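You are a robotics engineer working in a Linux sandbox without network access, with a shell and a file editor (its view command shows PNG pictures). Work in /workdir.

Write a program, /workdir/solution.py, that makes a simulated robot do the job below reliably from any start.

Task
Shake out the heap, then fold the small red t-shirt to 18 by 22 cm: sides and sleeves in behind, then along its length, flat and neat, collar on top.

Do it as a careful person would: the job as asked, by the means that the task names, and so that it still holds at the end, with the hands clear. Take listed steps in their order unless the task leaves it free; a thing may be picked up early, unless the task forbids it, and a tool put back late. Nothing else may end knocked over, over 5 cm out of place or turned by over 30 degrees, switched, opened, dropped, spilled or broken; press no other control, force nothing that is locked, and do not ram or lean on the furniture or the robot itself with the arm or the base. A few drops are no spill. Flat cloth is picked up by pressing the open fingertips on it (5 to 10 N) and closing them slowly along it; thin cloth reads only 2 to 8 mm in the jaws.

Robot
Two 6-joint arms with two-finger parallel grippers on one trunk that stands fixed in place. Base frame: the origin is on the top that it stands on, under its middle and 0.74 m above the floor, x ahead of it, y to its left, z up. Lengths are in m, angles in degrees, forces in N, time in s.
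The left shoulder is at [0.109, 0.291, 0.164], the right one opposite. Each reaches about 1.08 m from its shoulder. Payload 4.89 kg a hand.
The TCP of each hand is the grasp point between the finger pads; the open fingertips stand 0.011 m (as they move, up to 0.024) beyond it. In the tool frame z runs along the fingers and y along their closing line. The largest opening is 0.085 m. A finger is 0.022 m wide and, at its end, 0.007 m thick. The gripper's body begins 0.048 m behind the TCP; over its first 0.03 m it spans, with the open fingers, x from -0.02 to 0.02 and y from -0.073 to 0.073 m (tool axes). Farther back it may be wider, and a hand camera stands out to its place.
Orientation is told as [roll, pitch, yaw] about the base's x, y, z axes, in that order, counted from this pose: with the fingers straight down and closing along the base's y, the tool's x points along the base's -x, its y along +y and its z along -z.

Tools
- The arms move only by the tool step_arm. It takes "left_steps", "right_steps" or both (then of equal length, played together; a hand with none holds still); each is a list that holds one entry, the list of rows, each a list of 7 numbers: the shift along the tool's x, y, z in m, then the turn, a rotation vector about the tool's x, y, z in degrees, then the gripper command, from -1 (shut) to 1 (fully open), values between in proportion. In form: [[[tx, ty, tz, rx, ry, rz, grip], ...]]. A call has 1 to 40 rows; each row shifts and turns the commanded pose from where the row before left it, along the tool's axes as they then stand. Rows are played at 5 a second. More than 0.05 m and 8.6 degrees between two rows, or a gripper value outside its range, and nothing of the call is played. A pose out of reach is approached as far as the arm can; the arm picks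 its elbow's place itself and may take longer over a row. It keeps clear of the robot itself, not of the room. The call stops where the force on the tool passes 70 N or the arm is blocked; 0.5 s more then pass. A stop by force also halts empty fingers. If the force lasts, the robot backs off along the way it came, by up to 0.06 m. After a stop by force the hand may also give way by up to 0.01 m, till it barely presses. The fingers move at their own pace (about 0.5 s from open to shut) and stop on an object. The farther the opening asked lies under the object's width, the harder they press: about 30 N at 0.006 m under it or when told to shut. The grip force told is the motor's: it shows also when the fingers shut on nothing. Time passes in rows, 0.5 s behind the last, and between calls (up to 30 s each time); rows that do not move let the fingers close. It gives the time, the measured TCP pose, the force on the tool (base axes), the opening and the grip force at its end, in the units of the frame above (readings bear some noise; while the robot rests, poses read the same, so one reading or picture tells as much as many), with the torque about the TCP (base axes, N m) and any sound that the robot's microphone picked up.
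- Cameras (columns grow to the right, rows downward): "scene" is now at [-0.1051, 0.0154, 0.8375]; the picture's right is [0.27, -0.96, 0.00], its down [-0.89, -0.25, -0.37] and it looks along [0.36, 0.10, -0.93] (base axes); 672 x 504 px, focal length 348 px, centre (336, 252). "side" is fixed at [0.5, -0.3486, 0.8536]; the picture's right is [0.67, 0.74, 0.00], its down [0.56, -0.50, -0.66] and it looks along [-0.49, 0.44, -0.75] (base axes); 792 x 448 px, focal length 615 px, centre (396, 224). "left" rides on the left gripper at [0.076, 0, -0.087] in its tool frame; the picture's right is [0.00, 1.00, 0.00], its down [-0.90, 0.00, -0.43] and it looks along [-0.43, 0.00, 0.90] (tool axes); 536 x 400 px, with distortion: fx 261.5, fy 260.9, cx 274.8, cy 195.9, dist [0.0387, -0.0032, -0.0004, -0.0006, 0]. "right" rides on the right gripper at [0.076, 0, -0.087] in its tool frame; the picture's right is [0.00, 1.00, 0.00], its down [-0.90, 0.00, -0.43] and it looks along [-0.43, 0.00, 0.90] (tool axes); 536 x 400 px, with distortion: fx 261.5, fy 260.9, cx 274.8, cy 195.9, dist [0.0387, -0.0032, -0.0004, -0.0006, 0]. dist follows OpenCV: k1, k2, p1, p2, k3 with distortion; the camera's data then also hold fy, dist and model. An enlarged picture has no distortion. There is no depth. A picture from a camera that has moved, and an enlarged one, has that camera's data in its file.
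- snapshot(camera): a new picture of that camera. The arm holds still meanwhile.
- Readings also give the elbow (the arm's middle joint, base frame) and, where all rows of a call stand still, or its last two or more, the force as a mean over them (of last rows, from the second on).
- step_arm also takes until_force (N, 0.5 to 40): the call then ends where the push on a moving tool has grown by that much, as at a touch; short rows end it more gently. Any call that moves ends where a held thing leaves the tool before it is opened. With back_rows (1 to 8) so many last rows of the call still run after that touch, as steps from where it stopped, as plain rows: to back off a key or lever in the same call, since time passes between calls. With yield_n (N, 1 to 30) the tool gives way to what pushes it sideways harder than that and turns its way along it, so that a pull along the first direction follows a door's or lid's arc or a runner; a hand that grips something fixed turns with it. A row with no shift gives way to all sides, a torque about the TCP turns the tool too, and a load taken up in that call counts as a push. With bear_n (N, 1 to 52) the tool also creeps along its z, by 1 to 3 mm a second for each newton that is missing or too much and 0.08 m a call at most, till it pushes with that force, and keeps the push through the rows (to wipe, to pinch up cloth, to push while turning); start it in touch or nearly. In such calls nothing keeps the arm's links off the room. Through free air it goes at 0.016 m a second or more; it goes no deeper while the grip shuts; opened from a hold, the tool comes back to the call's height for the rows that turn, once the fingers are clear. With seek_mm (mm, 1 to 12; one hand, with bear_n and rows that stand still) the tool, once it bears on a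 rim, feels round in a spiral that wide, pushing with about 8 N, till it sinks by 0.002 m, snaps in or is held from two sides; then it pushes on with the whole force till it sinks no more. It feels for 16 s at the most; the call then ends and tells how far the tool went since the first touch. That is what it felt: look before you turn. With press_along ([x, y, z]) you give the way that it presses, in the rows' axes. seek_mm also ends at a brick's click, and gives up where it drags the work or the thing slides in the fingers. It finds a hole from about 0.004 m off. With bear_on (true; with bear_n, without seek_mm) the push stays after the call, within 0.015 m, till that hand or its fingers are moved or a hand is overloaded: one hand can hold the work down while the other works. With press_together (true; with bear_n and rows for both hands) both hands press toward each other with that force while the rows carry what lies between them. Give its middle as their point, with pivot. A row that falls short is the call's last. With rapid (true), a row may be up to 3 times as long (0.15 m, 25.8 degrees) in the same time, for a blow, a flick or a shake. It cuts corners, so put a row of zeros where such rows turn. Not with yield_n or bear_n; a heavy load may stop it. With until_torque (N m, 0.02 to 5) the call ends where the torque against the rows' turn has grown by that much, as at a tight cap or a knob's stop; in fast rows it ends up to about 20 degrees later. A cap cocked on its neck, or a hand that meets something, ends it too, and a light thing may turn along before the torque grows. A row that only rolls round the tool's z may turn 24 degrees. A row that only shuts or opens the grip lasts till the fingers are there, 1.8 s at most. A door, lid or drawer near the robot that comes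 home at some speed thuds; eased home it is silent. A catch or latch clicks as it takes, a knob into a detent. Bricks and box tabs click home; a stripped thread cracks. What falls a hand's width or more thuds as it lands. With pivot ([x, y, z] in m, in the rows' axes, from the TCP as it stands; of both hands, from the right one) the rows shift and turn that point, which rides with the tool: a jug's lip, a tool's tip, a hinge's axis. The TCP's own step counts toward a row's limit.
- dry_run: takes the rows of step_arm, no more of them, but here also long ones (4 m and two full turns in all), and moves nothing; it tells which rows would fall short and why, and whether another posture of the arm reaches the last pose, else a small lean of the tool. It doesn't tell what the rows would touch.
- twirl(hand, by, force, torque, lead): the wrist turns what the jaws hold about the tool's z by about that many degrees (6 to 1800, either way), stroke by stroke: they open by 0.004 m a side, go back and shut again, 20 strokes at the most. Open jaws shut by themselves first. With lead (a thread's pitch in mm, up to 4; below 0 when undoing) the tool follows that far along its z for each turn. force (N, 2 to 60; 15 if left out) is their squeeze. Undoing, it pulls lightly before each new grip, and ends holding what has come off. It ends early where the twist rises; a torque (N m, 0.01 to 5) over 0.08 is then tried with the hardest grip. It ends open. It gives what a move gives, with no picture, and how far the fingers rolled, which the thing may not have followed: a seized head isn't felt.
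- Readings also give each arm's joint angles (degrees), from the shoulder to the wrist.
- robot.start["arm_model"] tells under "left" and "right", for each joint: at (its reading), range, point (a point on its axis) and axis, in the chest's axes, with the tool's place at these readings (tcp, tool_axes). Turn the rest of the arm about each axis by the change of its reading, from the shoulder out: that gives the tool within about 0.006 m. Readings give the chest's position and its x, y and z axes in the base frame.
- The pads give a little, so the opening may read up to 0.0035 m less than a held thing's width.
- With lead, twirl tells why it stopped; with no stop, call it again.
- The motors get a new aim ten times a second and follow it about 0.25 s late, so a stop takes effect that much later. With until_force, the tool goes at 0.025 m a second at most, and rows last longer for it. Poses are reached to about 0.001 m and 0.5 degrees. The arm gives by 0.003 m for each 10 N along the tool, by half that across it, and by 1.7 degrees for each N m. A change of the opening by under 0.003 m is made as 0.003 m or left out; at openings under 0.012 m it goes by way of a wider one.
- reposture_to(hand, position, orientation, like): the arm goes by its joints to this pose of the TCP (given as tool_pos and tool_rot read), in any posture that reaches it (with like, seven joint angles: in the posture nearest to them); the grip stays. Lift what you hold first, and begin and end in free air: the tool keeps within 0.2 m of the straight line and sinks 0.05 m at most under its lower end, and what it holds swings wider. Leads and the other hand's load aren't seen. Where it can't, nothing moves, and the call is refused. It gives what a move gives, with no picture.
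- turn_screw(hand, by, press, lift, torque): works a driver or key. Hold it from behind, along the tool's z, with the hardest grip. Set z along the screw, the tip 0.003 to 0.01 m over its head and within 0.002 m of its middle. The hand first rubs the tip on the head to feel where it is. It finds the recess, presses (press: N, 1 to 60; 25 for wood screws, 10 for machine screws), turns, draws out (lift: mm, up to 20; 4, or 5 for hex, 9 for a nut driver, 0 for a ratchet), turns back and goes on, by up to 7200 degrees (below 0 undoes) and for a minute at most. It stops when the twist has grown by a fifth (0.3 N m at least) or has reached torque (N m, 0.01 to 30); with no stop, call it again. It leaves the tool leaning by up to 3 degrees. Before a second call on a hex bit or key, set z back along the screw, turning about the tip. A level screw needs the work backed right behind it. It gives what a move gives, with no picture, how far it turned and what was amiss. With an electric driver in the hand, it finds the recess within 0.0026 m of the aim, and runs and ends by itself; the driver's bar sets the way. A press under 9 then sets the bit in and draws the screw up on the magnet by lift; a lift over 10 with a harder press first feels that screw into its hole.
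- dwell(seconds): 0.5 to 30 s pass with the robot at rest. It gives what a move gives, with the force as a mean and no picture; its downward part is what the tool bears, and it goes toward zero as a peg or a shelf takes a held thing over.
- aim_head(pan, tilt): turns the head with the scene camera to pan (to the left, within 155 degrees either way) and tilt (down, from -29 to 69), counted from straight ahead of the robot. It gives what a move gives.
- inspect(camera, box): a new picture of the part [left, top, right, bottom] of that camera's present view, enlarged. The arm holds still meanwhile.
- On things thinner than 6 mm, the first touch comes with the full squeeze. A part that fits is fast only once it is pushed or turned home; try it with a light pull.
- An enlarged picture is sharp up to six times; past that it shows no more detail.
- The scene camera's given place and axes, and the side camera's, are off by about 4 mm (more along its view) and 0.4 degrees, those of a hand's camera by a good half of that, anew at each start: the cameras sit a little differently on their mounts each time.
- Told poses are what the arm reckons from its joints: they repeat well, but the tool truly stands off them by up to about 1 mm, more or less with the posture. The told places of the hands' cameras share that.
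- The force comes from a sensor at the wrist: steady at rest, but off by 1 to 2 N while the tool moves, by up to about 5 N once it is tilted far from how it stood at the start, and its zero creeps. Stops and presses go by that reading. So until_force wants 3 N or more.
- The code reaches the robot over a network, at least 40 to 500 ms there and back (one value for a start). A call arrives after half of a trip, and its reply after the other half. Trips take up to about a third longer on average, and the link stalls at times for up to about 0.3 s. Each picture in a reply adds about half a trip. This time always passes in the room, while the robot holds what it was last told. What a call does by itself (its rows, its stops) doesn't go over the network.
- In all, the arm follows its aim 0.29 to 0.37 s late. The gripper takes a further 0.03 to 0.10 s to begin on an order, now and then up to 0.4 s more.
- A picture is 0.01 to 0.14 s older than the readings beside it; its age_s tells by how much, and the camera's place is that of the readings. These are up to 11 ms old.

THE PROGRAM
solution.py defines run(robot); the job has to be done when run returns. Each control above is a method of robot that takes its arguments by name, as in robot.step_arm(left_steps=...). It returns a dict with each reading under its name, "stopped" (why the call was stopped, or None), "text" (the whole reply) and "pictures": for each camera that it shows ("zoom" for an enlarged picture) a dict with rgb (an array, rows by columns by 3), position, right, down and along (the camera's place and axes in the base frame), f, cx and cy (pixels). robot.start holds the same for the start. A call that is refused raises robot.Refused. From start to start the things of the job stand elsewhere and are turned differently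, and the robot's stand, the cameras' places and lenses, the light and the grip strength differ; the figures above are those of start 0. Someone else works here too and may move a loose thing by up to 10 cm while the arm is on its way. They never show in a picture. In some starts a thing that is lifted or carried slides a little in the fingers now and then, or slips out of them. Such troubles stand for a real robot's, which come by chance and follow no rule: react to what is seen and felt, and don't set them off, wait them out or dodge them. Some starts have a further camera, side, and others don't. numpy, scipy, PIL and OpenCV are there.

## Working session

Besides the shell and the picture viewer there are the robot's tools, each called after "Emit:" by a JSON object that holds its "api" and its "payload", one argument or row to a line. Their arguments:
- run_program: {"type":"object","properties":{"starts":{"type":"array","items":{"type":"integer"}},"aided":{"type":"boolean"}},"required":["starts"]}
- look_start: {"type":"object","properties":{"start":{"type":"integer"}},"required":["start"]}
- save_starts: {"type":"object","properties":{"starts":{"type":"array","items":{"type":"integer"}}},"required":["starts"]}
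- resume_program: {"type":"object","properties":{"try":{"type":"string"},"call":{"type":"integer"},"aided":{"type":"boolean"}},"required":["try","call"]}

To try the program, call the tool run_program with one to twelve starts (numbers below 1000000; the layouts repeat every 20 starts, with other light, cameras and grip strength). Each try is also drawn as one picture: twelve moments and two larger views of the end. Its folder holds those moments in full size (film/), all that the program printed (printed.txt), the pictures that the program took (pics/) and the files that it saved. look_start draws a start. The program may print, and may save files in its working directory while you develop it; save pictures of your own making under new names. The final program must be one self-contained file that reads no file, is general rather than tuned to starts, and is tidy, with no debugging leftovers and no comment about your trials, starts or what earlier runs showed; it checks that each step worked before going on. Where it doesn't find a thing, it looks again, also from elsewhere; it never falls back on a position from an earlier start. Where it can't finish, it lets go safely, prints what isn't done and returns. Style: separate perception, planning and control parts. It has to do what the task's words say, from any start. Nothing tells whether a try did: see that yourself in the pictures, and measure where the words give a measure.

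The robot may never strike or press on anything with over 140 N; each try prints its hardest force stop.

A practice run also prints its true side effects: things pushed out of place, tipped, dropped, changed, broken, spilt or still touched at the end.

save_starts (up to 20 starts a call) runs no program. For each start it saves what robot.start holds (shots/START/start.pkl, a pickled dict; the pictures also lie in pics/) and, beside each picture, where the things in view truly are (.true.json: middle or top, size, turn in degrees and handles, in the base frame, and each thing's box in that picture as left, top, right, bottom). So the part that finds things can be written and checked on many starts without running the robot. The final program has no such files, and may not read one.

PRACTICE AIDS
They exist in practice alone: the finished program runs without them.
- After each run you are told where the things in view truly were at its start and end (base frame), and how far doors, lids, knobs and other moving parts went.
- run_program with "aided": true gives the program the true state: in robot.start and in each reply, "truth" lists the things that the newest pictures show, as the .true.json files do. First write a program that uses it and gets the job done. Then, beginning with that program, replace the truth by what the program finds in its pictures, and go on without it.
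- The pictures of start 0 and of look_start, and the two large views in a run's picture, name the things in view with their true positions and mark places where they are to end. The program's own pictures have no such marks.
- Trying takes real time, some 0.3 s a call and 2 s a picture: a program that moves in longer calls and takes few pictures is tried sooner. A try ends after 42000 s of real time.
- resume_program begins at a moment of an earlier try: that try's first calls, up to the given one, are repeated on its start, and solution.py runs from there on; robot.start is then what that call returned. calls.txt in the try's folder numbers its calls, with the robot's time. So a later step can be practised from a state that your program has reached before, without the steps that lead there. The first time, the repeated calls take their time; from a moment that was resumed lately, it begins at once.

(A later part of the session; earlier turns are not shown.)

View /workdir/dev/v.jpg

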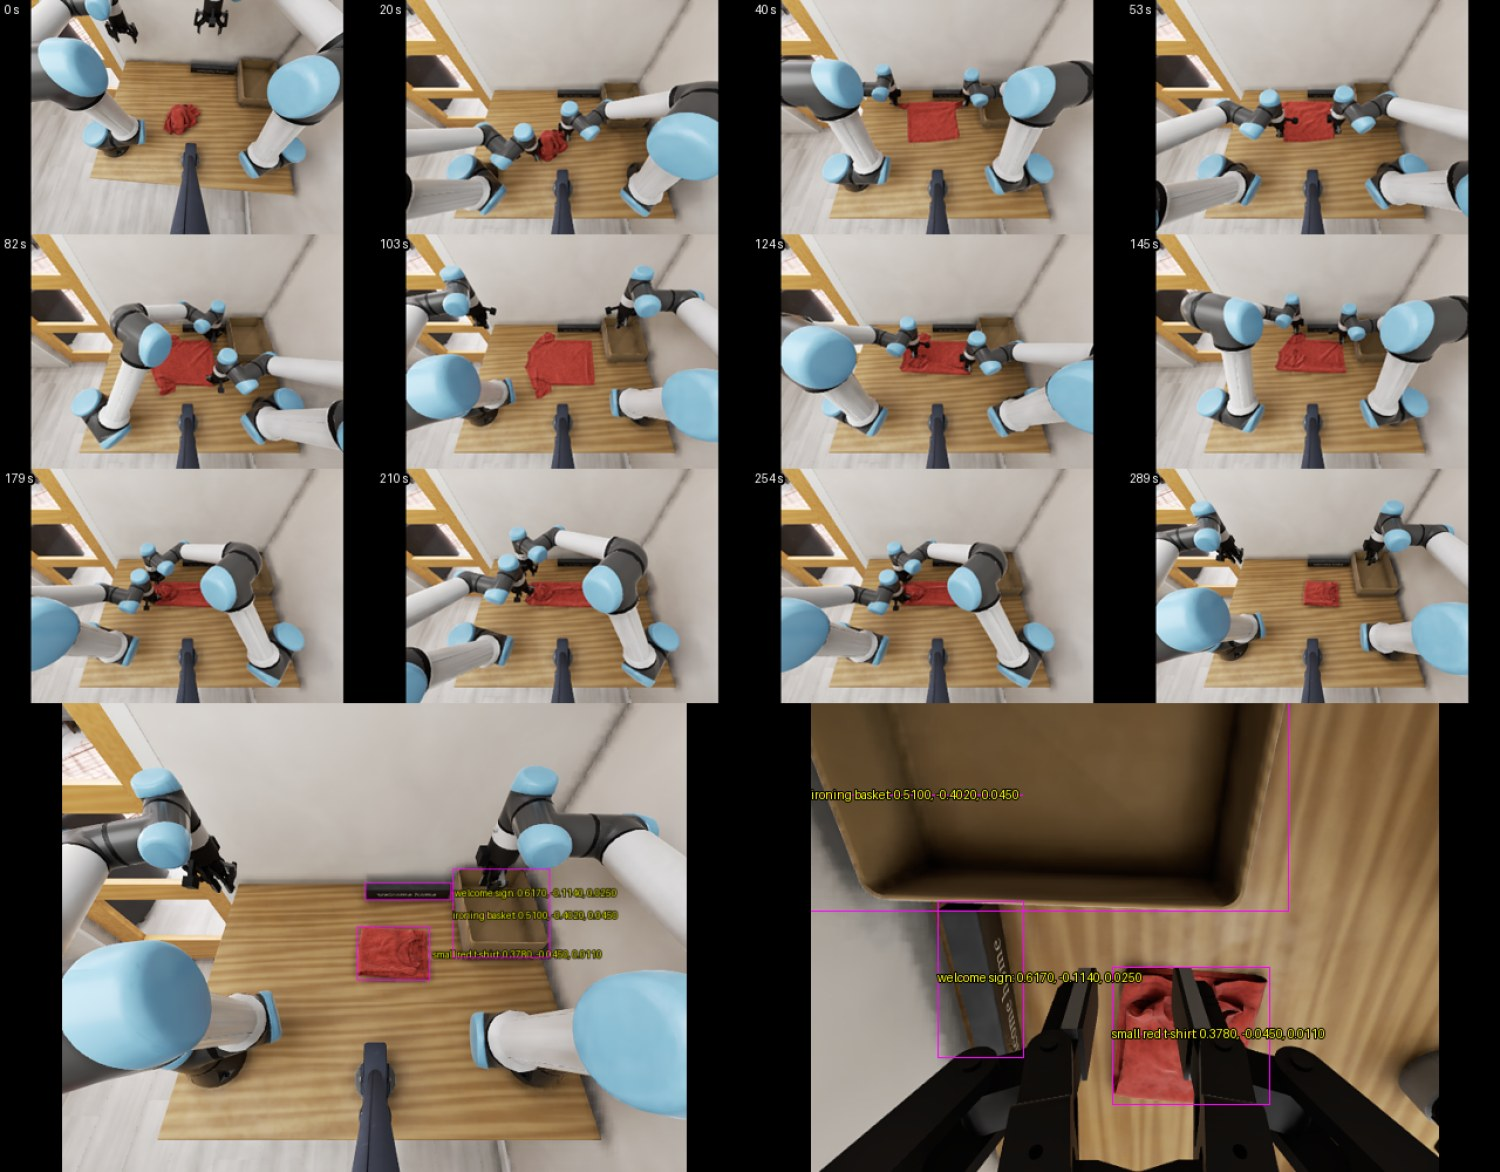

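```bash
cd /workdir; ls; cmp solution.py dev/clean_038.py && echo same; wc -l solution.py; python3 -m py_compile solution.py && echo compiles; grep -n "open(\|truth\|pickle\|imwrite\|\.save(" solution.py; ls dev | tail -50
```

```text
__pycache__
dev
pics
runs
shots
solution.py
src
src_old_010
src_old_013
src_old_015
src_old_018
src_old_023
src_old_032
start0
same
1272 solution.py
compiles
961:    def reopen(self, hands, opening):
1097:            self.arms.reopen(missed, opening + 0.006)
r33.py
r35.py
res.sh
rv.py
sh.py
sheet.py
shoulders.py
shoulders2.py
sizes.py
sleeves.py
stage.py
starts0.jpg
starts1.jpg
starts2.jpg
starts3.jpg
t_blk.py
t_collar.py
t_collar2.py
t_dry.py
t_feas.py
t_fit.py
t_lay.py
t_mc.py
t_neck.py
t_room.py
t_room2.py
t_room3.py
t_rp.py
t_sh.py
t_top.py
tail13.py
tap.py
tops.py
util.py
v.jpg
v1.jpg
v13.py
v14.py
v15.py
v16.py
v17.py
v18.py
v19.py
v2.jpg
v20.py
widths.py
x1.py
x2.py
zooms.py
zs.py
```

```bash
cd /workdir; ls -d */ ; ls -t runs 2>/dev/null | head -30; ls -t tries 2>/dev/null | head -30
```

```text
__pycache__/
dev/
pics/
runs/
shots/
src/
src_old_010/
src_old_013/
src_old_015/
src_old_018/
src_old_023/
src_old_032/
start0/
039_start212
039_start234
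039_start220
039_start217
039_start214
039_start219
039_start226
039_start228
039_start216
039_start218
039_start215
039_start213
038_start205
038_start209
038_start201
038_start203
038_start206
038_start211
038_start207
038_start200
038_start210
038_start204
038_start208
038_start202
037_start118
036_start120
035_start120
034_start120
033_start118
032_start114
```

```bash
cd /workdir; ls runs/039_start219 runs/039_start219/film; ls runs/039_start219/pics | tail -8; for s in 212 213 214 215 216 217 218 219 220 226 228 234; do echo "== $s"; tail -6 runs/039_start$s/printed.txt; done; ls src dev | head -120
```

```text
runs/039_start219:
calls.txt
film
film.png
pics
printed.txt
solution.py

runs/039_start219/film:
00_0s.png
01_16s.png
02_29s.png
03_51s.png
04_64s.png
05_86s.png
06_106s.png
07_134s.png
08_150s.png
09_178s.png
10_207s.png
11_245s.png
105_left.json
105_left.png
106_right.json
106_right.png
119_zoom.json
119_zoom.png
125_zoom.json
125_zoom.png
== 212
Trying again: a hand has pinched too little cloth
Trying again: a hand has pinched too little cloth
The shirt is folded to 16.9 by 22.3 cm
== 213
The shirt is folded to 17.4 by 21.1 cm
== 214
The shirt is folded to 16.6 by 21.4 cm
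== 215
The shirt is folded to 18.4 by 22.4 cm
== 216
The shirt is folded to 18.0 by 22.4 cm
== 217
The shirt is folded to 18.4 by 21.9 cm
== 218
The shirt is folded to 17.3 by 22.3 cm
== 219
The shirt is folded to 17.9 by 22.2 cm
== 220
The shirt is folded to 17.2 by 22.3 cm
== 226
The shirt is folded to 17.7 by 22.1 cm
== 228
The shirt is folded to 18.0 by 22.3 cm
== 234
The shirt is folded to 17.0 by 22.5 cm
dev:
S.py
base.py
build.sh
canfold.py
clean_024.py
clean_038.py
common.py
common2.py
dbg.py
e1.py
e2.py
e3.py
e4.py
e5.py
e6.py
e7.py
e8.py
edges.py
ends.py
fars.py
finals.py
hang.py
hump.py
ids.py
kin.py
last.py
log.py
margin.py
mk.sh
mock0.py
mock1.py
peek.py
pinches.py
pv.py
pw.py
pz.py
quiet.py
r1.py
r20.py
r21.py
r21v.py
r22.py
r33.py
r35.py
res.sh
rv.py
sh.py
sheet.py
shoulders.py
shoulders2.py
sizes.py
sleeves.py
stage.py
starts0.jpg
starts1.jpg
starts2.jpg
starts3.jpg
t_blk.py
t_collar.py
t_collar2.py
t_dry.py
t_feas.py
t_fit.py
t_lay.py
t_mc.py
t_neck.py
t_room.py
t_room2.py
t_room3.py
t_rp.py
t_sh.py
t_top.py
tail13.py
tap.py
tops.py
util.py
v.jpg
v1.jpg
v13.py
v14.py
v15.py
v16.py
v17.py
v18.py
v19.py
v2.jpg
v20.py
widths.py
x1.py
x2.py
zooms.py
zs.py

src:
p0.py
p1.py
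p2a.py
p2b.py
p3.py
p4.py
```

```bash
cd /workdir; sed -n 1,420p solution.py
```

```text
"""Shake out a heaped red t-shirt and fold it to 18 by 22 cm with two arms.

Perception turns pictures into top views of the table and reads the shirt's
outline in them. Planning chooses grips and hand paths that keep clear of the
robot and the room. Control plays them and checks the readings. The job puts
the steps in order and looks at the result of each before it goes on.

A hand's state is (x, y, z, roll, pitch, yaw) in m and rad: the point between
its shut fingertips and its orientation. Both hands make an array (2, 6), left
first, and a path is an array (rows, 2, 6).
"""
import contextlib
import functools
import itertools
import math
from collections import namedtuple

import cv2
import numpy as np
from scipy.ndimage import gaussian_filter1d, map_coordinates
from scipy.spatial import cKDTree
from scipy.spatial.transform import Rotation

FOLDED_WIDTH, FOLDED_LENGTH = 0.18, 0.22
HANDS = ("left", "right")
UP = np.array([0.0, 0.0, 1.0])


class Setback(Exception):
    """A step did not work as planned."""


class Slip(Setback):
    """The cloth has left a hand."""


def unit(vector):
    return vector / np.maximum(np.linalg.norm(vector, axis=-1, keepdims=True), 1e-9)


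def across(direction):
    """The level direction a quarter turn to the left of the given one."""
    return np.array([-direction[1], direction[0]])


def heading(direction):
    return math.atan2(direction[1], direction[0])


def wrap(angle):
    return (angle + math.pi) % (2 * math.pi) - math.pi


# --------------------------------------------------------------------------
# Perception
# --------------------------------------------------------------------------

def project(picture, points):
    """Pixel columns and rows of base-frame points; far outside if not ahead of the camera."""
    ray = np.asarray(points, float) - picture["position"]
    depth = ray @ picture["along"]
    ahead = depth > 0.02
    depth = np.where(ahead, depth, 1.0)
    x, y = ray @ picture["right"] / depth, ray @ picture["down"] / depth
    if "dist" in picture:
        k1, k2, p1, p2, k3 = picture["dist"]
        r2 = np.minimum(x * x + y * y, 2.5)
        scale = 1 + r2 * (k1 + r2 * (k2 + r2 * k3))
        x, y = (x * scale + 2 * p1 * x * y + p2 * (r2 + 2 * x * x),
                y * scale + 2 * p2 * x * y + p1 * (r2 + 2 * y * y))
    pixels = np.stack([picture["cx"] + picture["f"] * x,
                       picture["cy"] + picture.get("fy", picture["f"]) * y], -1)
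    return np.where(ahead[..., None], pixels, -1e4)


def is_red(rgb):
    r, g, b = np.moveaxis(cv2.GaussianBlur(rgb, (0, 0), 0.8).astype(np.float32), -1, 0)
    return (r > 35) & (g < 0.56 * r) & (g - b < 0.27 * (r - b))


def disc(radius):
    return cv2.getStructuringElement(cv2.MORPH_ELLIPSE, (2 * radius + 1, 2 * radius + 1))


def largest_part(mask):
    count, labels, stats, _ = cv2.connectedComponentsWithStats(mask.astype(np.uint8))
    if count < 2:
        return np.zeros(mask.shape, bool)
    return labels == 1 + np.argmax(stats[1:, cv2.CC_STAT_AREA])


class Grid:
    """Square cells on a plane, by default the table top; rows run along its first axis."""

    def __init__(self, low, high, cell, origin=(0, 0, 0.004), axes=((1, 0, 0), (0, 1, 0))):
        self.low, self.cell = np.array(low, float), cell
        first, second = (np.arange(a, b, cell) for a, b in zip(low, high))
        self.places = np.stack(np.meshgrid(first, second, indexing="ij"), -1)
        self.points = np.asarray(origin, float) + self.places @ np.asarray(axes, float)

    def draw(self, picture, image=None):
        """The picture (or an image of the same size) as it falls on the plane."""
        pixels = project(picture, self.points).astype(np.float32) - 0.5
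        image = picture["rgb"] if image is None else image
        return cv2.remap(np.ascontiguousarray(image), pixels, None, cv2.INTER_LINEAR)

    def seen(self, picture, hidden=None):
        free = np.ones(picture["rgb"].shape[:2], bool) if hidden is None else ~hidden
        return self.draw(picture, free.astype(np.uint8) * 255) > 250

    def sample(self, image, places):
        index = np.moveaxis((np.asarray(places) - self.low) / self.cell, -1, 0)
        return map_coordinates(image, index, order=1, mode="nearest")


def robot_shadow(picture, capsules):
    """Mask of the picture's pixels that the robot itself covers."""
    mask = np.zeros(picture["rgb"].shape[:2], np.uint8)
    for start, end, radius in capsules:
        centres = np.linspace(start, end, 24)
        depths = (centres - picture["position"]) @ picture["along"]
        for pixel, depth in zip(project(picture, centres), depths):
            if depth > 0.1:
                size = picture["f"] * (1.25 * radius + 0.008) / depth
                cv2.circle(mask, (int(pixel[0]), int(pixel[1])), int(size), 1, -1)
    return mask.astype(bool)


class Room:
    """The table's far and right edges, where walls are taken to stand, and the things on it."""

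    THING_HEIGHT = 0.10

    def __init__(self, picture, capsules):
        self.grid = grid = Grid((-0.3, -0.8), (1.0, 0.8), 0.004, origin=(0, 0, 0))
        rgb = grid.draw(picture)
        seen = grid.seen(picture, robot_shadow(picture, capsules))
        x, y = np.moveaxis(grid.places, -1, 0)
        red = is_red(rgb)
        colour = cv2.GaussianBlur(rgb.astype(np.float32), (0, 0), 1.0)
        light = colour.sum(-1) + 1
        warmth = (colour[..., 0] - colour[..., 2]) / light
        bare = seen & ~red & (np.abs(x - 0.3) < 0.2) & (np.abs(y) < 0.25)
        wood = seen & (warmth > 0.68 * np.median(warmth[bare])) & (light > 100)
        wood = largest_part(cv2.morphologyEx(wood.astype(np.uint8), cv2.MORPH_OPEN, disc(2)))
        if wood.sum() * grid.cell ** 2 < 0.15:
            raise Setback("the table is not in view")
        ahead, beside = wood & (np.abs(y - 0.1) < 0.3), wood & (x < 0.05)
        self.far = np.percentile(np.where(ahead, x, -1).max(0)[ahead.any(0)], 75)
        self.right = min(np.percentile(np.where(beside, y, 1).min(1)[beside.any(1)], 15), -0.51)
        near_cloth = cv2.dilate(largest_part(red).astype(np.uint8), disc(8)).astype(bool)
        dark = (light < 0.66 * np.median(light[bare])) & seen & ~near_cloth
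        dark &= (x > 0.22) & (x < self.far - 0.012) & (y > self.right + 0.012) & (y < 0.42)
        dark = cv2.morphologyEx(dark.astype(np.uint8), cv2.MORPH_OPEN, disc(2))
        _, labels, stats, _ = cv2.connectedComponentsWithStats(cv2.morphologyEx(dark, cv2.MORPH_CLOSE, disc(7)))
        large = (labels > 0) & (stats[labels, cv2.CC_STAT_AREA] * grid.cell ** 2 > 0.001)
        # A thing's lit parts look like the table, so all that lies behind a dark part counts as taken.
        self.things = np.maximum.accumulate(large, axis=0).astype(np.uint8)
        self.distance = grid.cell * (cv2.distanceTransform(1 - self.things, cv2.DIST_L2, 5).clip(0, 200)
                                     - cv2.distanceTransform(self.things, cv2.DIST_L2, 5))

    def thing_gap(self, points):
        """Distance from base-frame points to the nearest thing on the table."""
        aside = self.grid.sample(self.distance, points[..., :2])
        return np.maximum(aside, points[..., 2] - self.THING_HEIGHT)


class Frame:
    """Places on the table told as (along, to the left) from an origin."""

    def __init__(self, origin, along):
        self.origin, self.along, self.left = origin, along, across(along)

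    def place(self, along, left):
        return self.origin + along * self.along + left * self.left

    def measure(self, places):
        return (places - self.origin) @ self.along, (places - self.origin) @ self.left


def evenly_spaced(line, step):
    walked = np.r_[0, np.cumsum(np.linalg.norm(np.diff(line, axis=0), axis=1))]
    return np.stack([np.interp(np.arange(0, walked[-1], step), walked, column) for column in line.T], -1)


Corner = namedtuple("Corner", "place outward")


class Outline:
    """The cloth's outline on a plane: a ring of evenly spaced points, the cloth on its left."""

    STEP = 0.002

    def __init__(self, grid, mask):
        mask = cv2.morphologyEx(mask.astype(np.uint8), cv2.MORPH_CLOSE, disc(2))
        mask = largest_part(cv2.morphologyEx(mask, cv2.MORPH_OPEN, disc(1)))
        if mask.sum() * grid.cell ** 2 < 0.004:
            raise Setback("the shirt is not in view")
        contours, _ = cv2.findContours(mask.astype(np.uint8), cv2.RETR_EXTERNAL, cv2.CHAIN_APPROX_NONE)
        self.grid = grid
        self.mask = cv2.drawContours(np.zeros(mask.shape, np.uint8), contours, 0, 1, -1).astype(bool)
        self.inside = grid.places[self.mask]
        self.area = len(self.inside) * grid.cell ** 2
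        self.centre = self.inside.mean(0)
        ring = gaussian_filter1d(grid.low + grid.cell * contours[0][:, 0, ::-1], 1.5, axis=0, mode="wrap")
        if np.sum(ring[:, 0] * np.roll(ring[:, 1], -1) - ring[:, 1] * np.roll(ring[:, 0], -1)) < 0:
            ring = ring[::-1]
        self.ring = evenly_spaced(np.vstack([ring, ring[:1]]), self.STEP)

    def corners(self, reach=0.022, least_turn=math.radians(40)):
        """The places where the outline turns outward sharply, and at least its four sharpest bends."""
        span = int(reach / self.STEP)
        before = unit(self.ring - np.roll(self.ring, span, 0))
        after = unit(np.roll(self.ring, -span, 0) - self.ring)
        turn = np.arctan2(before[:, 0] * after[:, 1] - before[:, 1] * after[:, 0], (before * after).sum(1))
        peak = np.max([np.roll(turn, k) for k in range(-span, span + 1)], 0)
        least_turn = min(least_turn, np.sort(turn[turn == peak])[-4:][0])
        return [Corner(self.ring[i], unit(before[i] - after[i]))
                for i in np.flatnonzero((turn == peak) & (turn >= least_turn))]

    def edge(self, frame, way, at):
        """How far the cloth reaches from a frame's origin in one way, on the line through a place."""
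        on_line = np.abs((self.ring - at) @ across(way)) < 0.006
        if not on_line.any():
            raise Setback("the shirt's edge is not where it should be")
        reach = (self.ring[on_line] - frame.origin) @ way
        return reach[reach > reach.max() - 0.012].mean()

    def match(self, shape, along):
        """The frame, turned about this way, in which a shape best follows the ring, and the misfit left."""
        model = evenly_spaced(np.array(shape), self.STEP) @ [1, 1j]
        ring, tree = self.ring @ [1, 1j], cKDTree(self.ring)
        pieces = ring[(np.arange(0, len(ring), 2)[:, None] + np.arange(len(model))) % len(ring)]
        for narrowed in (40, 40, 10, 10) + (1,) * 12:
            turns = np.exp(1j * np.angle(pieces @ (model - model.mean()).conj()))
            origins = pieces.mean(1) - turns * model.mean()
            placed = origins[:, None] + turns[:, None] * model
            misfits = np.sqrt(np.mean(np.abs(placed - pieces) ** 2, 1))
            misfits += np.abs(turns - complex(*along)) > 0.8
            best = np.argsort(misfits)[:narrowed]
            pieces = ring[tree.query(np.stack([placed[best].real, placed[best].imag], -1))[1]]
        origin, turn = origins[best[0]], turns[best[0]]
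        return Frame(np.array([origin.real, origin.imag]), np.array([turn.real, turn.imag])), misfits[best[0]]


def red_outline(picture, grid):
    return Outline(grid, grid.draw(picture, is_red(picture["rgb"]).astype(np.uint8) * 255) > 127)


def shirt_on_table(picture, room):
    outline = red_outline(picture, Grid((-0.1, room.right), (room.far + 0.02, 0.55), 0.0015))
    pixels = project(picture, np.column_stack([outline.ring, np.zeros(len(outline.ring))]))
    if (pixels < 4).any() or (pixels > np.array(picture["rgb"].shape[1::-1]) - 4).any():
        raise Setback("the shirt is only partly in view")
    return outline


def hanging_length(picture, state):
    """How far the cloth hangs down between the hands."""
    height = state[:, 2].mean()
    grid = Grid((-0.35, 0.0), (0.35, height + 0.02), 0.0015, origin=np.r_[state[:, :2].mean(0), 0],
                axes=(np.r_[unit(state[0, :2] - state[1, :2]), 0], UP))
    return height - red_outline(picture, grid).ring[:, 1].min()


def dark_lines(picture, frame, low, high):
    """A millimetre grid on a part of a frame, and how much darker than around it the cloth is there."""
    grid = Grid(low, high, 0.001, origin=np.r_[frame.origin, 0.004], axes=(np.r_[frame.along, 0], np.r_[frame.left, 0]))
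    light = np.log(grid.draw(picture)[..., 0].astype(np.float32) + 1)
    return grid, cv2.GaussianBlur(light, (0, 0), 4) - cv2.GaussianBlur(light, (0, 0), 1)


def front_seam(picture, neck):
    """How clearly the deep, dark seam of the front's collar shows below a neck."""
    grid, dark = dark_lines(picture, neck, (-0.11, -0.09), (0.0, 0.09))
    across_neck = np.linspace(-0.8, 0.8, 50)
    arcs = [np.column_stack([-0.008 - depth * (1 - across_neck ** 2) ** 0.75 + skew * across_neck,
                             middle + half * across_neck])
            for depth, half, middle, skew in itertools.product(
                np.arange(0.044, 0.072, 0.002), (0.057, 0.06, 0.063, 0.066),
                np.arange(-0.009, 0.01, 0.003), (-0.004, 0, 0.004))]
    return grid.sample(dark.clip(-0.05, 0.05), np.array(arcs)).mean(1).max()


def sleeve_end(outline, body, side):
    """The outer end of the sleeve on one side (1: left, -1: right) of a body frame."""
    along, left = body.measure(outline.ring)
    tip = outline.ring[np.argmax(np.where(along > 0.2, side * left + 0.3 * along, -1))]
    around = outline.inside[np.linalg.norm(outline.inside - tip, axis=1) < 0.035]
    return Corner(tip, unit(tip - around.mean(0)))


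class Shirt:
    """What an outline and its picture tell of an unfolded shirt; body runs from the hem's middle to the neck."""

    HEM_SHAPE = [(0.18, 0.154), (0, 0.154), (0, -0.154), (0.18, -0.154)]

    def __init__(self, outline, picture, likely_along):
        fits = [outline.match(self.HEM_SHAPE, way)
                for way in (likely_along, across(likely_along), -across(likely_along), -likely_along)]
        self.hem, misfit = fits[0] if fits[0][1] < 0.012 else min(fits, key=lambda fit: fit[1])
        self.hem_is_spread = misfit < 0.012
        along, left = self.hem.measure(outline.ring)
        ends = [outline.ring[np.argmax(np.where(np.abs(side * left - 0.06) < 0.04, along, -1))] for side in (1, -1)]
        neck = Frame(np.mean(ends, 0), across(unit(ends[1] - ends[0])))
        self.body = Frame(self.hem.origin, unit(neck.origin - self.hem.origin))
        length = np.linalg.norm(neck.origin - self.hem.origin)
        self.is_open = (self.hem_is_spread and length > 0.37 and neck.along @ self.body.along > 0.95
                        and 0.08 < np.linalg.norm(ends[1] - ends[0]) < 0.14)
        self.is_face_down = self.is_open and front_seam(picture, neck) < 0.025
        self.sleeve_reach = min(side * self.body.measure(sleeve_end(outline, self.body, side).place)[1]
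                                for side in (1, -1))
        self.is_smooth = self.is_open and length > 0.405 and self.sleeve_reach > 0.175


def packet_size(outline, body):
    """Width and length of the folded shirt, and the share of that rectangle which it fills."""
    _, sides, angle = cv2.minAreaRect(outline.ring.astype(np.float32))
    lengthwise = abs(math.cos(math.radians(angle) - heading(body.along))) > math.sqrt(0.5)
    width, length = sides[::-1] if lengthwise else sides
    return width, length, outline.area / (width * length)


def creased_share(picture, outline, body):
    """The share of the folded shirt's chest, between the collar and the fold, that lies in deep creases."""
    _, dark = dark_lines(picture, Frame(outline.centre, body.along), (-0.01, -0.065), (0.08, 0.065))
    return (dark > 0.1).mean()


def collar_seam(picture, outline, body):
    """How clearly the front's collar shows on top of the folded shirt, at the end where the hem lies."""
    packet = Frame(outline.centre, -body.along)
    return max(front_seam(picture, Frame(packet.place(along, left), packet.along))
               for along in np.arange(0.07, 0.125, 0.01) for left in (-0.012, 0, 0.012))


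def cloth_shift(outline, pictures, places):
    """How far the cloth around some places lies from an outline in close pictures, and how well it fits there."""
    half, search, cell = 0.045, 0.03, 0.001
    score, weight = 0.0, 1.0
    for picture, place in zip(pictures, places):
        close = Grid(place - half, place + half - cell / 2, cell)
        wide = Grid(place - half - search, place + half + search - cell / 2, cell)
        seen = close.seen(picture, picture["rgb"].max(-1) < 45)
        red = close.draw(picture, is_red(picture["rgb"]).astype(np.uint8) * 255) > 127
        expected = outline.grid.sample(outline.mask.astype(np.float32), wide.places)
        score = score + cv2.matchTemplate(2 * expected - 1, ((2 * red - 1) * seen).astype(np.float32), cv2.TM_CCORR)
        weight += seen.sum()
    shifts = search - cell * np.stack(np.indices(score.shape), -1)
    score = score / weight - 20 * (shifts ** 2).sum(-1)
    best = np.unravel_index(score.argmax(), score.shape)
    return shifts[best], score[best]


# --------------------------------------------------------------------------
# Planning: the arms' shape and clear paths
# --------------------------------------------------------------------------

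SHOULDERS = np.array([[0.06, 0.42, 0.164], [0.06, -0.42, 0.164]])
UPPER_ARM, FOREARM, WRIST_OFFSET, WRIST_LINK, HAND_LENGTH = 0.425, 0.392, 0.134, 0.1, 0.242
FINGERTIP = 0.0247
TOOL_DOWN = np.diag([-1.0, 1.0, -1.0])
LINKS = ("base", "shoulder", "upper arm", "elbow", "forearm", "wrist 1", "wrist 2",
         "hand", "camera", "jaws", "fingers")
RADII = np.array([0.06, 0.06, 0.05, 0.058, 0.04, 0.04, 0.04, 0.04, 0.022, 0.025, 0.013])
BERTHS = np.array([0.02, 0.034, 0.024, 0.055, 0.02, 0.024, 0.017, 0.012, 0.004, 0.004, 0.004])
ELBOW_BULGE = 0.07
MAST = (np.array([[0.0, 0.0, 0.0], [0.0, 0.0, 0.08], [0.0, 0.0, 0.08]]),
        np.array([[0.0, 0.0, 0.06], [0.06, 0.0, 0.08], [-0.13, 0.0, 0.85]]),
        np.array([0.055, 0.032, 0.035]))


def tool_axes(states):
    """Rotation matrices of the tool for hand states of any leading shape."""
    turns = Rotation.from_euler("xyz", states.reshape(-1, 6)[:, 3:]).as_matrix()
    return (turns @ TOOL_DOWN).reshape(states.shape[:-1] + (3, 3))


def arm_shapes(states):
    """Link capsules (starts, ends) and joint slack for states shaped (..., 2, 6), elbows up."""
    side = np.array([1.0, -1.0])
    axes = tool_axes(states)
    x, y, z = axes[..., 0], axes[..., 1], axes[..., 2]
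    tcp = states[..., :3] - FINGERTIP * z
    wrist = tcp - HAND_LENGTH * z
    away = wrist - SHOULDERS
    radius = np.hypot(away[..., 0], away[..., 1])
    swing = (np.arctan2(away[..., 1], away[..., 0])
             + side * np.arcsin(np.minimum(WRIST_OFFSET / radius, 0.99)))
    forward = np.stack([np.cos(swing), np.sin(swing), np.zeros_like(swing)], -1)
    rightward = np.cross(forward, UP)
    inward = side[:, None] * rightward
    link = np.cross(rightward, z)
    bend = np.linalg.norm(link, axis=-1)
    link = unit(link)
    knuckle = wrist - WRIST_LINK * link
    out, rise = ((knuckle - SHOULDERS) * forward).sum(-1), knuckle[..., 2] - SHOULDERS[:, 2]
    reach = np.hypot(out, rise)
    cosine = (UPPER_ARM ** 2 + reach ** 2 - FOREARM ** 2) / (2 * UPPER_ARM * reach)
    lift = (np.arctan2(out, rise) - np.arccos(np.clip(cosine, -1, 1)))[..., None]
    elbow = SHOULDERS + UPPER_ARM * (np.sin(lift) * forward + np.cos(lift) * UP)
    fore = knuckle - 0.127 * inward
    roll = states[..., 5] - swing
    roll = roll + wrap(np.arctan2(-(y * link).sum(-1), -(x * link).sum(-1)) - roll)
    shoulder = np.broadcast_to(SHOULDERS, elbow.shape)
    ends = [(shoulder - 0.16 * UP, shoulder + 0.02 * UP),
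            (shoulder + 0.038 * inward, shoulder + 0.158 * inward),
            (shoulder + 0.138 * inward, elbow + 0.138 * inward),
            (elbow + 0.007 * inward, elbow + 0.147 * inward),
            (elbow + 0.007 * inward, fore),
            (fore - 0.02 * inward, fore + 0.12 * inward),
            (knuckle - 0.01 * link, knuckle + 0.11 * link),
            (wrist - 0.02 * z, tcp - 0.09 * z),
            (tcp + 0.03 * x - 0.11 * z, tcp + 0.076 * x - 0.095 * z),
            (tcp - 0.04 * y - 0.06 * z, tcp + 0.04 * y - 0.06 * z),
            (tcp - 0.06 * z, tcp + 0.01 * z)]
    slack = np.stack([radius - 0.2, reach - 0.15, 0.785 - reach, 0.2 * (bend - 0.5),
                      0.1 * (2.85 - np.abs(roll))], -1)
    return np.stack([a for a, _ in ends], -2), np.stack([b for _, b in ends], -2), slack
```

```bash
cd /workdir; sed -n 420,860p solution.py
```

```text
def robot_capsules(states):
    starts, ends, _ = arm_shapes(states)
    return [capsule for arm in (0, 1) for capsule in zip(starts[arm], ends[arm], RADII)]


def capsule_gaps(first, second):
    """Gaps between each capsule of one set (starts, ends, radii) and each of another."""
    p, q = first[0][..., :, None, :], second[0][..., None, :, :]
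    d, e = first[1][..., :, None, :] - p, second[1][..., None, :, :] - q
    r = p - q
    dd, ee, de, dr, er = (np.einsum("...i,...i", u, v) for u, v in ((d, d), (e, e), (d, e), (d, r), (e, r)))
    s = np.clip((de * er - dr * ee) / np.maximum(dd * ee - de * de, 1e-12), 0, 1)
    t = np.clip((de * s + er) / ee, 0, 1)
    s = np.clip((de * t - dr) / dd, 0, 1)
    between = r + d * s[..., None] - e * t[..., None]
    return np.sqrt(np.einsum("...i,...i", between, between)) - first[2][:, None] - second[2]


def clearances(states, room):
    """For states shaped (n, 2, 6), every spare distance (n, m); all are positive in a safe pose."""
    starts, ends, slack = arm_shapes(states)

    def links(first, last=None, arm=slice(None)):
        part = slice(LINKS.index(first), last and LINKS.index(last) + 1)
        return starts[:, arm, part], ends[:, arm, part], RADII[part]

    tips = np.stack([starts, ends], -1)[:, :, 1:]
    bulge = np.where(np.array(LINKS) == "elbow", ELBOW_BULGE, RADII + 0.008)[1:, None]
    low_starts, low_ends, low_radii = links("wrist 1")
    low, low_radii = np.stack([low_starts, low_ends], 2), low_radii + [0.025, 0.025, 0, 0, 0, 0]
    parts = [slack,
             capsule_gaps(links("base", "upper arm"), links("wrist 1")).min(-2) - 0.058,
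             capsule_gaps(links("upper arm"), MAST).min(-1) - 0.025,
             (capsule_gaps(links("shoulder", arm=0), links("shoulder", arm=1)) - BERTHS[1:]).min(-1) - BERTHS[1:],
             room.far - 0.008 - tips[..., 0, :] - bulge,
             tips[..., 1, :] - bulge - room.right - 0.004,
             room.thing_gap(low) - low_radii - 0.004,
             low[..., :-1, 2] - low_radii[:-1] - 0.012]
    return np.concatenate([part.reshape(len(states), -1) for part in parts], 1)


def relax(path, give, room, spare=0.004):
    """Bend a path smoothly, each figure by about its give (0: fixed), till the arms are clear."""
    count = len(path)
    give = np.broadcast_to(give, path.shape).reshape(count, 12)
    loose = np.flatnonzero(give.ravel() > 0)
    scale = give.max(0)
    columns = np.flatnonzero(scale > 0)
    steps = np.diff(np.eye(count), axis=0)
    smooth = np.kron(12 * steps.T @ steps, np.diag(1 / np.where(scale > 0, scale, 1) ** 2))
    spring = smooth[np.ix_(loose, loose)] + np.diag(1 / give.ravel()[loose] ** 2)
    nudges = 1e-3 * np.eye(12)[columns].reshape(-1, 1, 2, 6)
    # A tight pose that the arms are in already only has to be left.
    given = np.minimum(clearances(path[:1], room) - spare, 0) * (not give[0].any())
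    wanted = spare + given * np.clip(1.2 - np.arange(count) / 5, 0, 1)[:, None]
    change = np.zeros(path.size)
    for pull_back in [0.15] * 8 + [0.0] * 14:
        bent = path + change.reshape(path.shape)
        now = clearances(bent, room)
        if (now - wanted).min() > -0.004:
            return bent
        rows, kinds = np.nonzero(now - wanted < 0.012)
        tight, place = np.unique(rows, return_inverse=True)
        nudged = clearances((bent[tight] + nudges).reshape(-1, 2, 6), room).reshape(len(columns), len(tight), -1)
        slopes = np.zeros((len(rows), path.size))
        np.put_along_axis(slopes, 12 * rows[:, None] + columns, (nudged - now[tight])[:, place, kinds].T / 1e-3, 1)
        slopes, gaps = slopes[:, loose] / 0.001, (now - wanted)[rows, kinds] / 0.001
        step = np.zeros(len(loose))
        for _ in range(4):
            bears = gaps + slopes @ step < 0.05
            step = np.linalg.solve(slopes[bears].T @ slopes[bears] + spring,
                                   -slopes[bears].T @ gaps[bears] - pull_back * spring @ change[loose])
        change[loose] += step / max(1.0, 2 * np.abs(step / give.ravel()[loose]).max())
    raise Setback("no clear path for the arms")


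def join(waypoints, step, turn=0.12):
    """A path through waypoints whose rows shift and turn no more than asked."""
    path = [waypoints[0]]
    for start, end in zip(waypoints, waypoints[1:]):
        change = end - start
        angles = Rotation.from_matrix(tool_axes(start).transpose(0, 2, 1) @ tool_axes(end)).magnitude()
        angles = np.maximum(angles, np.abs(change[:, 5]))
        rows = max((np.linalg.norm(change[:, :3], axis=1) + FINGERTIP * angles).max() / step, angles.max() / turn, 1)
        path.extend(np.linspace(start, end, math.ceil(rows - 1e-6) + 1)[1:])


# --------------------------------------------------------------------------
# Planning: where to grip
# --------------------------------------------------------------------------

# closing: the heading of the jaws' line; goal: where the hand is to bring this place, if that is planned.
Grip = namedtuple("Grip", "place closing goal", defaults=[None])
Fold = namedtuple("Fold", "grips line inward opening sweep")

LIFT_OPENING = 0.04
SIDE_OPENING, SIDE_SWEEP = 0.034, 0.028
LENGTH_OPENING, LENGTH_SWEEP = 0.04, 0.06
SHOULDER_INSET, SHOULDER_REST = 0.017, 0.02
# A fold's edge comes to lie this far inside the line that the hands swing over.
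SIDE_ROLL, LENGTH_ROLL = 0.0035, 0.017
# Where the tip of a flat sleeve lies: up from the hem, and out from the middle.
SLEEVE_ALONG, SLEEVE_OUT = 0.32, 0.242


def hung_by(places, last_held):
    """How far places lie from the line that the cloth last hung from."""
    if last_held is None:
        return np.zeros(len(places))
    return np.abs((places - last_held[0]) @ across(unit(last_held[1] - last_held[0])))


def corner_grips(outline, last_held, depth):
    """Pairs of grips at corners, best first.

    What hung low is one of the shirt's true ends. So a good pair is far apart, takes in such a corner,
    and leaves out the first of the places last held, which has been in use for longer.
    """
    def promise(pair):
        places = np.array([corner.place for corner in pair])
        stale = last_held is not None and np.linalg.norm(places - last_held[0], axis=1).min() < 0.07
        return np.linalg.norm(places[0] - places[1]) + 1.5 * hung_by(places, last_held).max() - 0.3 * stale

    pairs = sorted(itertools.combinations(outline.corners(), 2), key=promise, reverse=True)
    return [[Grip(corner.place - (0.015 + depth) * corner.outward, heading(across(corner.outward)))
             for corner in pair] for pair in pairs]


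def hem_grips(outline, hem, depth):
    grips = []
    for side in (1, -1):
        left = side * (outline.edge(hem, side * hem.left, hem.place(0.025, 0)) - 0.012 - depth)
        low = -outline.edge(hem, -hem.along, hem.place(0, left - side * 0.006))
        grips.append(Grip(hem.place(low + 0.014 + depth, left), heading(hem.along)))
    return grips


def drawn_in(place, inward, room):
    """A place moved onto the cloth as far as the jaws need to clear the wall and the things."""
    for shift in np.arange(0, 0.03, 0.002):
        jaw = np.r_[place + (shift - 0.04) * inward, 0.08]
        if room.thing_gap(jaw[None])[0] > 0.034 and jaw[0] < room.far - 0.046:
            break
    return place + shift * inward


def sleeve_strokes(outline, body, room, closing):
    """Places on both sleeves' ends, each with a goal toward where it lies when the sleeve is flat."""
    grips = []
    for side in (1, -1):
        sleeve, out = sleeve_end(outline, body, side), side * body.left
        place = sleeve.place - 0.02 * unit(sleeve.outward + out)
        along, left = body.measure(sleeve.place)
        goal = (place + np.clip(SLEEVE_ALONG - along, -0.015, 0.015) * body.along
                + np.clip(SLEEVE_OUT - side * left, 0, 0.03) * out)
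        grips.append(Grip(place, closing, np.r_[drawn_in(goal, -out, room), 0]))
    return grips


def side_reach(outline, body, side):
    """How far the trunk of the shirt reaches out to one side."""
    return np.median([outline.edge(body, side * body.left, body.place(along, 0))
                      for along in np.linspace(0.04, 0.34, 7)])


def make_fold(places, rests, line, inward, opening, sweep):
    """The fold that lays grips at these places down beyond a line, at these heights.

    The pinch gathers some cloth, so the flap is that much shorter than the way to the line.
    """
    goals = [np.r_[place + (2 * (line - place) @ inward - opening / 2) * inward, rest]
             for place, rest in zip(places, rests)]
    grips = [Grip(place, heading(inward), goal) for place, goal in zip(places, goals)]
    return Fold(grips, line, inward, opening, sweep)


def side_fold(side, outline, body, room, depth):
    """Fold one side in by its sleeve's end and its corner of the hem."""
    out = side * body.left
    other = side_reach(outline, body, -side)
    other_is_in = other < 0.12
    half = FOLDED_WIDTH - other if other_is_in else FOLDED_WIDTH / 2
    sleeve = sleeve_end(outline, body, side)
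    edge = outline.edge(body, out, body.place(0.025, 0))
    low = -outline.edge(body, -body.along, body.place(0, side * (edge - 0.025)))
    places = (sleeve.place - (0.014 + depth) * unit(sleeve.outward + out),
              body.place(low + 0.016 + depth, side * (edge - 0.01 - depth)))
    return make_fold([drawn_in(place, -out, room) for place in places], (0.018 if other_is_in else 0.012, 0.011),
                     body.place(0, side * (half + SIDE_ROLL)), -out, SIDE_OPENING, SIDE_SWEEP)


def length_fold(outline, body, room, depth):
    """Fold the shoulders, taken on both sides of the collar, over onto the hem."""
    middle = (side_reach(outline, body, 1) - side_reach(outline, body, -1)) / 2
    places = []
    for side in (1, -1):
        top = outline.edge(body, body.along, body.place(0, middle + side * 0.063))
        places.append(body.place(top - SHOULDER_INSET - depth / 2, middle + side * 0.068))
    low = np.percentile(body.measure(outline.ring)[0], 5)
    line = body.place(low + FOLDED_LENGTH + LENGTH_ROLL, 0)
    return make_fold(places, [SHOULDER_REST] * 2, line, -body.along, LENGTH_OPENING, LENGTH_SWEEP)


# --------------------------------------------------------------------------
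# Planning: moves with the cloth
# --------------------------------------------------------------------------

PARK = np.array([[0.45, 0.41, 0.22], [0.45, -0.30, 0.22]])
HANG = np.array([0.40, 0.05, 0.52])
HOVER = 0.09
SWEEP_ROWS = 5
HEM_SPAN, SHIRT_LENGTH = 0.32, 0.41
LEAN = np.array([0.0, 0.0, 0.0, 0.4, 0.4, 0.06])
ROAM = np.array([0.06, 0.06, 0.03, 0.4, 0.4, 0.3])
LAY_START, LAY_END, LAY_REST, LAY_SWEEP = 0.33, -0.16, 0.007, 0.045
PAT_OPENING, PAT_ALONG, PAT_ACROSS = 0.03, (0.065, 0.0), np.linspace(-0.054, 0.054, 4)
PAT_HEIGHTS = (0.06, 0.06, 0.03, 0.005, 0.005, 0.03, 0.06)


def first_possible(plan, options):
    """The plan for the first of the options that the arms can carry out."""
    for option in options:
        try:
            return plan(option)
        except Setback:
            continue
    raise Setback("the arms cannot reach where they have to")


def raised(state, height):
    return state + np.r_[0, 0, height, 0, 0, 0]


def bar_angle(state):
    """How far the line from the right hand to the left is turned from the base's y."""
    return wrap(heading(state[0, :2] - state[1, :2]) - math.pi / 2)


def hand_span(state):
    return np.linalg.norm(state[0, :2] - state[1, :2])


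def bar_pose(state, middle, angle):
    """Upright hands as far apart as now and turned along with the line between them."""
    half = hand_span(state) / 2 * np.array([-math.sin(angle), math.cos(angle), 0])
    pose = np.zeros((2, 6))
    pose[:, :3] = middle + half, middle - half
    pose[:, 5] = state[:, 5] + angle - bar_angle(state)
    return pose


def bar_path(state, stations, step):
    """A path of both hands through stations (x, y, z, angle), keeping their span."""
    marks = [np.r_[state[:, :3].mean(0), bar_angle(state)]]
    for station in stations:
        change = station - marks[-1]
        rows = max((np.linalg.norm(change[:3]) + abs(change[3]) * hand_span(state) / 2) / step,
                   abs(change[3]) / 0.11, 1)
        marks.extend(np.linspace(marks[-1], station, math.ceil(rows) + 1)[1:])
    path = np.array([bar_pose(state, mark[:3], mark[3]) for mark in marks])
    fading = np.clip(1 - np.arange(len(path)) / 6, 0, 1)[:, None, None]
    return path + fading * (state - path[0])


def held_from_start(path, give):
    give = np.broadcast_to(give, path.shape).copy()
    give[0] = 0
    return give


def travel_path(state, goal, room):
    """A clear path for empty hands, which first rise off the table."""
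    lifted = state.copy()
    lifted[:, 2] = np.maximum(state[:, 2], 0.08)
    first = join([state, lifted], 0.025)
    path = np.concatenate([first, join([lifted, raised(goal, 0.03), goal], 0.04)[1:]])
    give = held_from_start(path, ROAM)
    give[:len(first), :, :3] = 0
    give[-1] = 0
    return relax(path, give, room)


def park_pose(state, room):
    pose = np.column_stack([PARK, np.zeros((2, 2)), state[:, 5].clip(-1.6, 1.6)])
    return relax(pose[None], ROAM, room)[0]


def set_down_path(state, holding, room):
    """Lower hanging cloth onto the middle of the table, and cloth that is held low where it is."""
    goal = park_pose(state, room) if state[:, 2].max() > 0.25 else state.copy()
    goal[holding] = state[holding]
    if state[:, 2].max() > 0.25:
        goal[holding, :2] += HANG[:2] - [0.05, 0] - state[holding, :2].mean(0)
    goal[holding, 2] = np.minimum(state[holding, 2], 0.04)
    path = join([state, goal], 0.03)
    return relax(path, held_from_start(path, ROAM), room)


def plan_pinch(grips, carry, room):
    """Choose hands and turns for two grips. Gives the path from hovering over them to the end of the carrying.

    carry maps the pinching pose and the grips, left hand first, to the path that begins there.
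    """
    options = []
    for pair, flips in itertools.product((grips, grips[::-1]), itertools.product((0, math.pi), repeat=2)):
        pinch = np.array([[*grip.place, 0, 0, 0, wrap(grip.closing - math.pi / 2 + flip)]
                          for grip, flip in zip(pair, flips)])
        if abs(bar_angle(pinch)) > 2.1:
            continue
        wish = np.concatenate([[raised(pinch, HOVER), raised(pinch, HOVER / 2)], carry(pinch, pair)])
        give = np.broadcast_to(LEAN, wish.shape).copy()
        give[2, :, 3:] = 0, 0.15, 0.05
        try:
            path = relax(wish, give, room)
        except Setback:
            continue
        bends = ((path - wish) ** 2).sum((1, 2))
        if np.abs(path[2, :, 4]).max() < 0.55 and np.abs(path - wish)[:, :, 5].max() < 0.25:
            options.append((2 * bends[2] + bends.mean() + 0.01 * np.abs(path[:, :, 5]).mean(), path))
    if not options:
        raise Setback("the hands cannot reach the places to pinch")
    return np.delete(min(options, key=lambda option: option[0])[1], 1, axis=0)


def with_sweep(path, way, length):
    """The path with last rows in which the opened fingers go on and wipe out the pleat that they held."""
    shifts = np.linspace(0, length, SWEEP_ROWS + 1)[1:, None, None] * np.r_[way, 0, 0, 0, 0]
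    return np.concatenate([path, path[-1] + shifts])


def lift_path(pinch):
    start = np.r_[pinch[:, :2].mean(0), 0.05, bar_angle(pinch)]
    return bar_path(pinch, [start, np.r_[HANG, 0]], 0.04)


def stretch_path(state, span):
    half = (span - hand_span(state)) / 2 * np.r_[unit(state[0, :3] - state[1, :3]), 0, 0, 0]
    return join([state, state + [half, -half]], 0.005)


def shake_path(state):
    """Quick strokes up and down, with the cloth just short of taut."""
    eased = stretch_path(state, hand_span(state) - 0.008)[-1]
    return np.array([raised(eased, 0.05 * way) for way in (0, 1, 1, -1, -1, 1, 1, -1, -1, 0)])


def lay_wish(state, start, end, angle, length, sweep):
    """Let the cloth's lowest edge touch the table at the start, then draw it out to the hands' end."""
    way = unit(end - start)
    first, last = np.r_[start - 0.01 * way, length + 0.04, angle], np.r_[end - 0.03 * way, 0.03, angle]
    return with_sweep(bar_path(state, [first, last, np.r_[end, LAY_REST, angle]], 0.035), way, sweep)


def lengthwise_lays(state, angles, length, room):
    """Ways to lay hanging cloth from left to right, the longest run first."""
    x = min(room.far - 0.315, 0.36)
    start = LAY_START + min(length - SHIRT_LENGTH, 0)
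    return [lay_wish(state, np.array([x, start - cut]), np.array([x, LAY_END]), angle, length, LAY_SWEEP)
            for cut in (0, 0.03, 0.06) for angle in angles]


def crosswise_lays(state, length, room):
    """Ways to lay hanging cloth away from the robot, the longest run first."""
    end = np.array([min(room.far - 0.14, 0.53), 0.04])
    length = np.clip(length, 0.27, 0.33)
    return [lay_wish(state, end - [length + 0.03 - cut, 0], end, 0, length - cut, 0) for cut in (0, 0.04, 0.08)]


def lay_path(wish, room):
    give = held_from_start(wish, LEAN)
    give[1:, :, :2] = 0.004
    return relax(wish, give, room)


def hem_lay_angle(pinch, hem, turn_over):
    """The turn of the hands' line with which a shirt taken by its hem is laid on the other face, or the same."""
    ahead = -across(unit(pinch[0, :2] - pinch[1, :2]))
    return math.copysign(math.pi / 2, hem.along @ ahead) * (-1 if turn_over else 1)


def hem_carry(pinch, hem, turn_over, room):
    """The lift by the hem, with a sketch of the laying that is to follow."""
    lift = lift_path(pinch)
    taut = stretch_path(lift[-1], HEM_SPAN)[-1]
    lay = lengthwise_lays(taut, [hem_lay_angle(pinch, hem, turn_over)], SHIRT_LENGTH, room)[0]
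    return np.concatenate([lift, lay[2::2]])


def stroke_path(pinch, grips):
    end = pinch.copy()
    end[:, :3] = [grip.goal for grip in grips]
    return join([pinch, pinch, end], 0.008)


def fold_path(pinch, grips, fold):
    """Arches that carry both grips over a fold's line: slack as they rise, round as they come down."""
    goals = np.array([grip.goal for grip in grips])
    gathered = fold.opening / 2
    flap = (goals[:, :2] - fold.line) @ fold.inward
    path = []
    for share in np.linspace(0, 1, math.ceil(max(math.pi * flap.max() / 0.028, 10)) + 1):
        pose, begun = pinch.copy(), min(1, 4 * share)
        ahead = max(2 * share, 1 - math.cos(math.pi * share))
        pose[:, :2] += (gathered * begun + flap * ahead)[:, None] * fold.inward
        pose[:, 2] = 0.85 * flap * math.sin(math.pi * share) + goals[:, 2] * begun
        path.append(pose)
    return with_sweep(np.array(path), fold.inward, fold.sweep)


def shortened(path, fold):
    """A fold's path after a second pinch, which has gathered as much cloth again."""
    share = np.minimum(np.arange(len(path)) / (len(path) - SWEEP_ROWS - 1), 1)
    return path - share[:, None, None] * np.r_[fold.opening / 2 * fold.inward, 0, 0, 0, 0]


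def unhook_path(state, fold, room):
    """Rise and go back a little, so that cloth which has curled round a finger slackens and drops off."""
    back = state - np.r_[fold.sweep / 2 * fold.inward, 0, 0, 0, 0]
    path = join([state, raised(state, 0.01), raised(back, 0.035), raised(back, 0.1)], 0.02)
    return relax(path, held_from_start(path, ROAM), room)


def plan_fold(fold, room):
    return plan_pinch(fold.grips, lambda pinch, grips: fold_path(pinch, grips, fold), room)


def pat_path(state, packet, room):
    """The left hand's fingertips press the packet down place by place, from its fold toward the collar."""
    yaw = (heading(packet.along) % math.pi) - math.pi / 2
    path = np.array([[[*packet.place(along, left), height, 0, 0, yaw], state[1]]
                     for along, way in zip(PAT_ALONG, itertools.cycle((1, -1)))
                     for left in way * PAT_ACROSS for height in PAT_HEIGHTS])
    return relax(path, LEAN, room)


# --------------------------------------------------------------------------
# Control
# --------------------------------------------------------------------------
```

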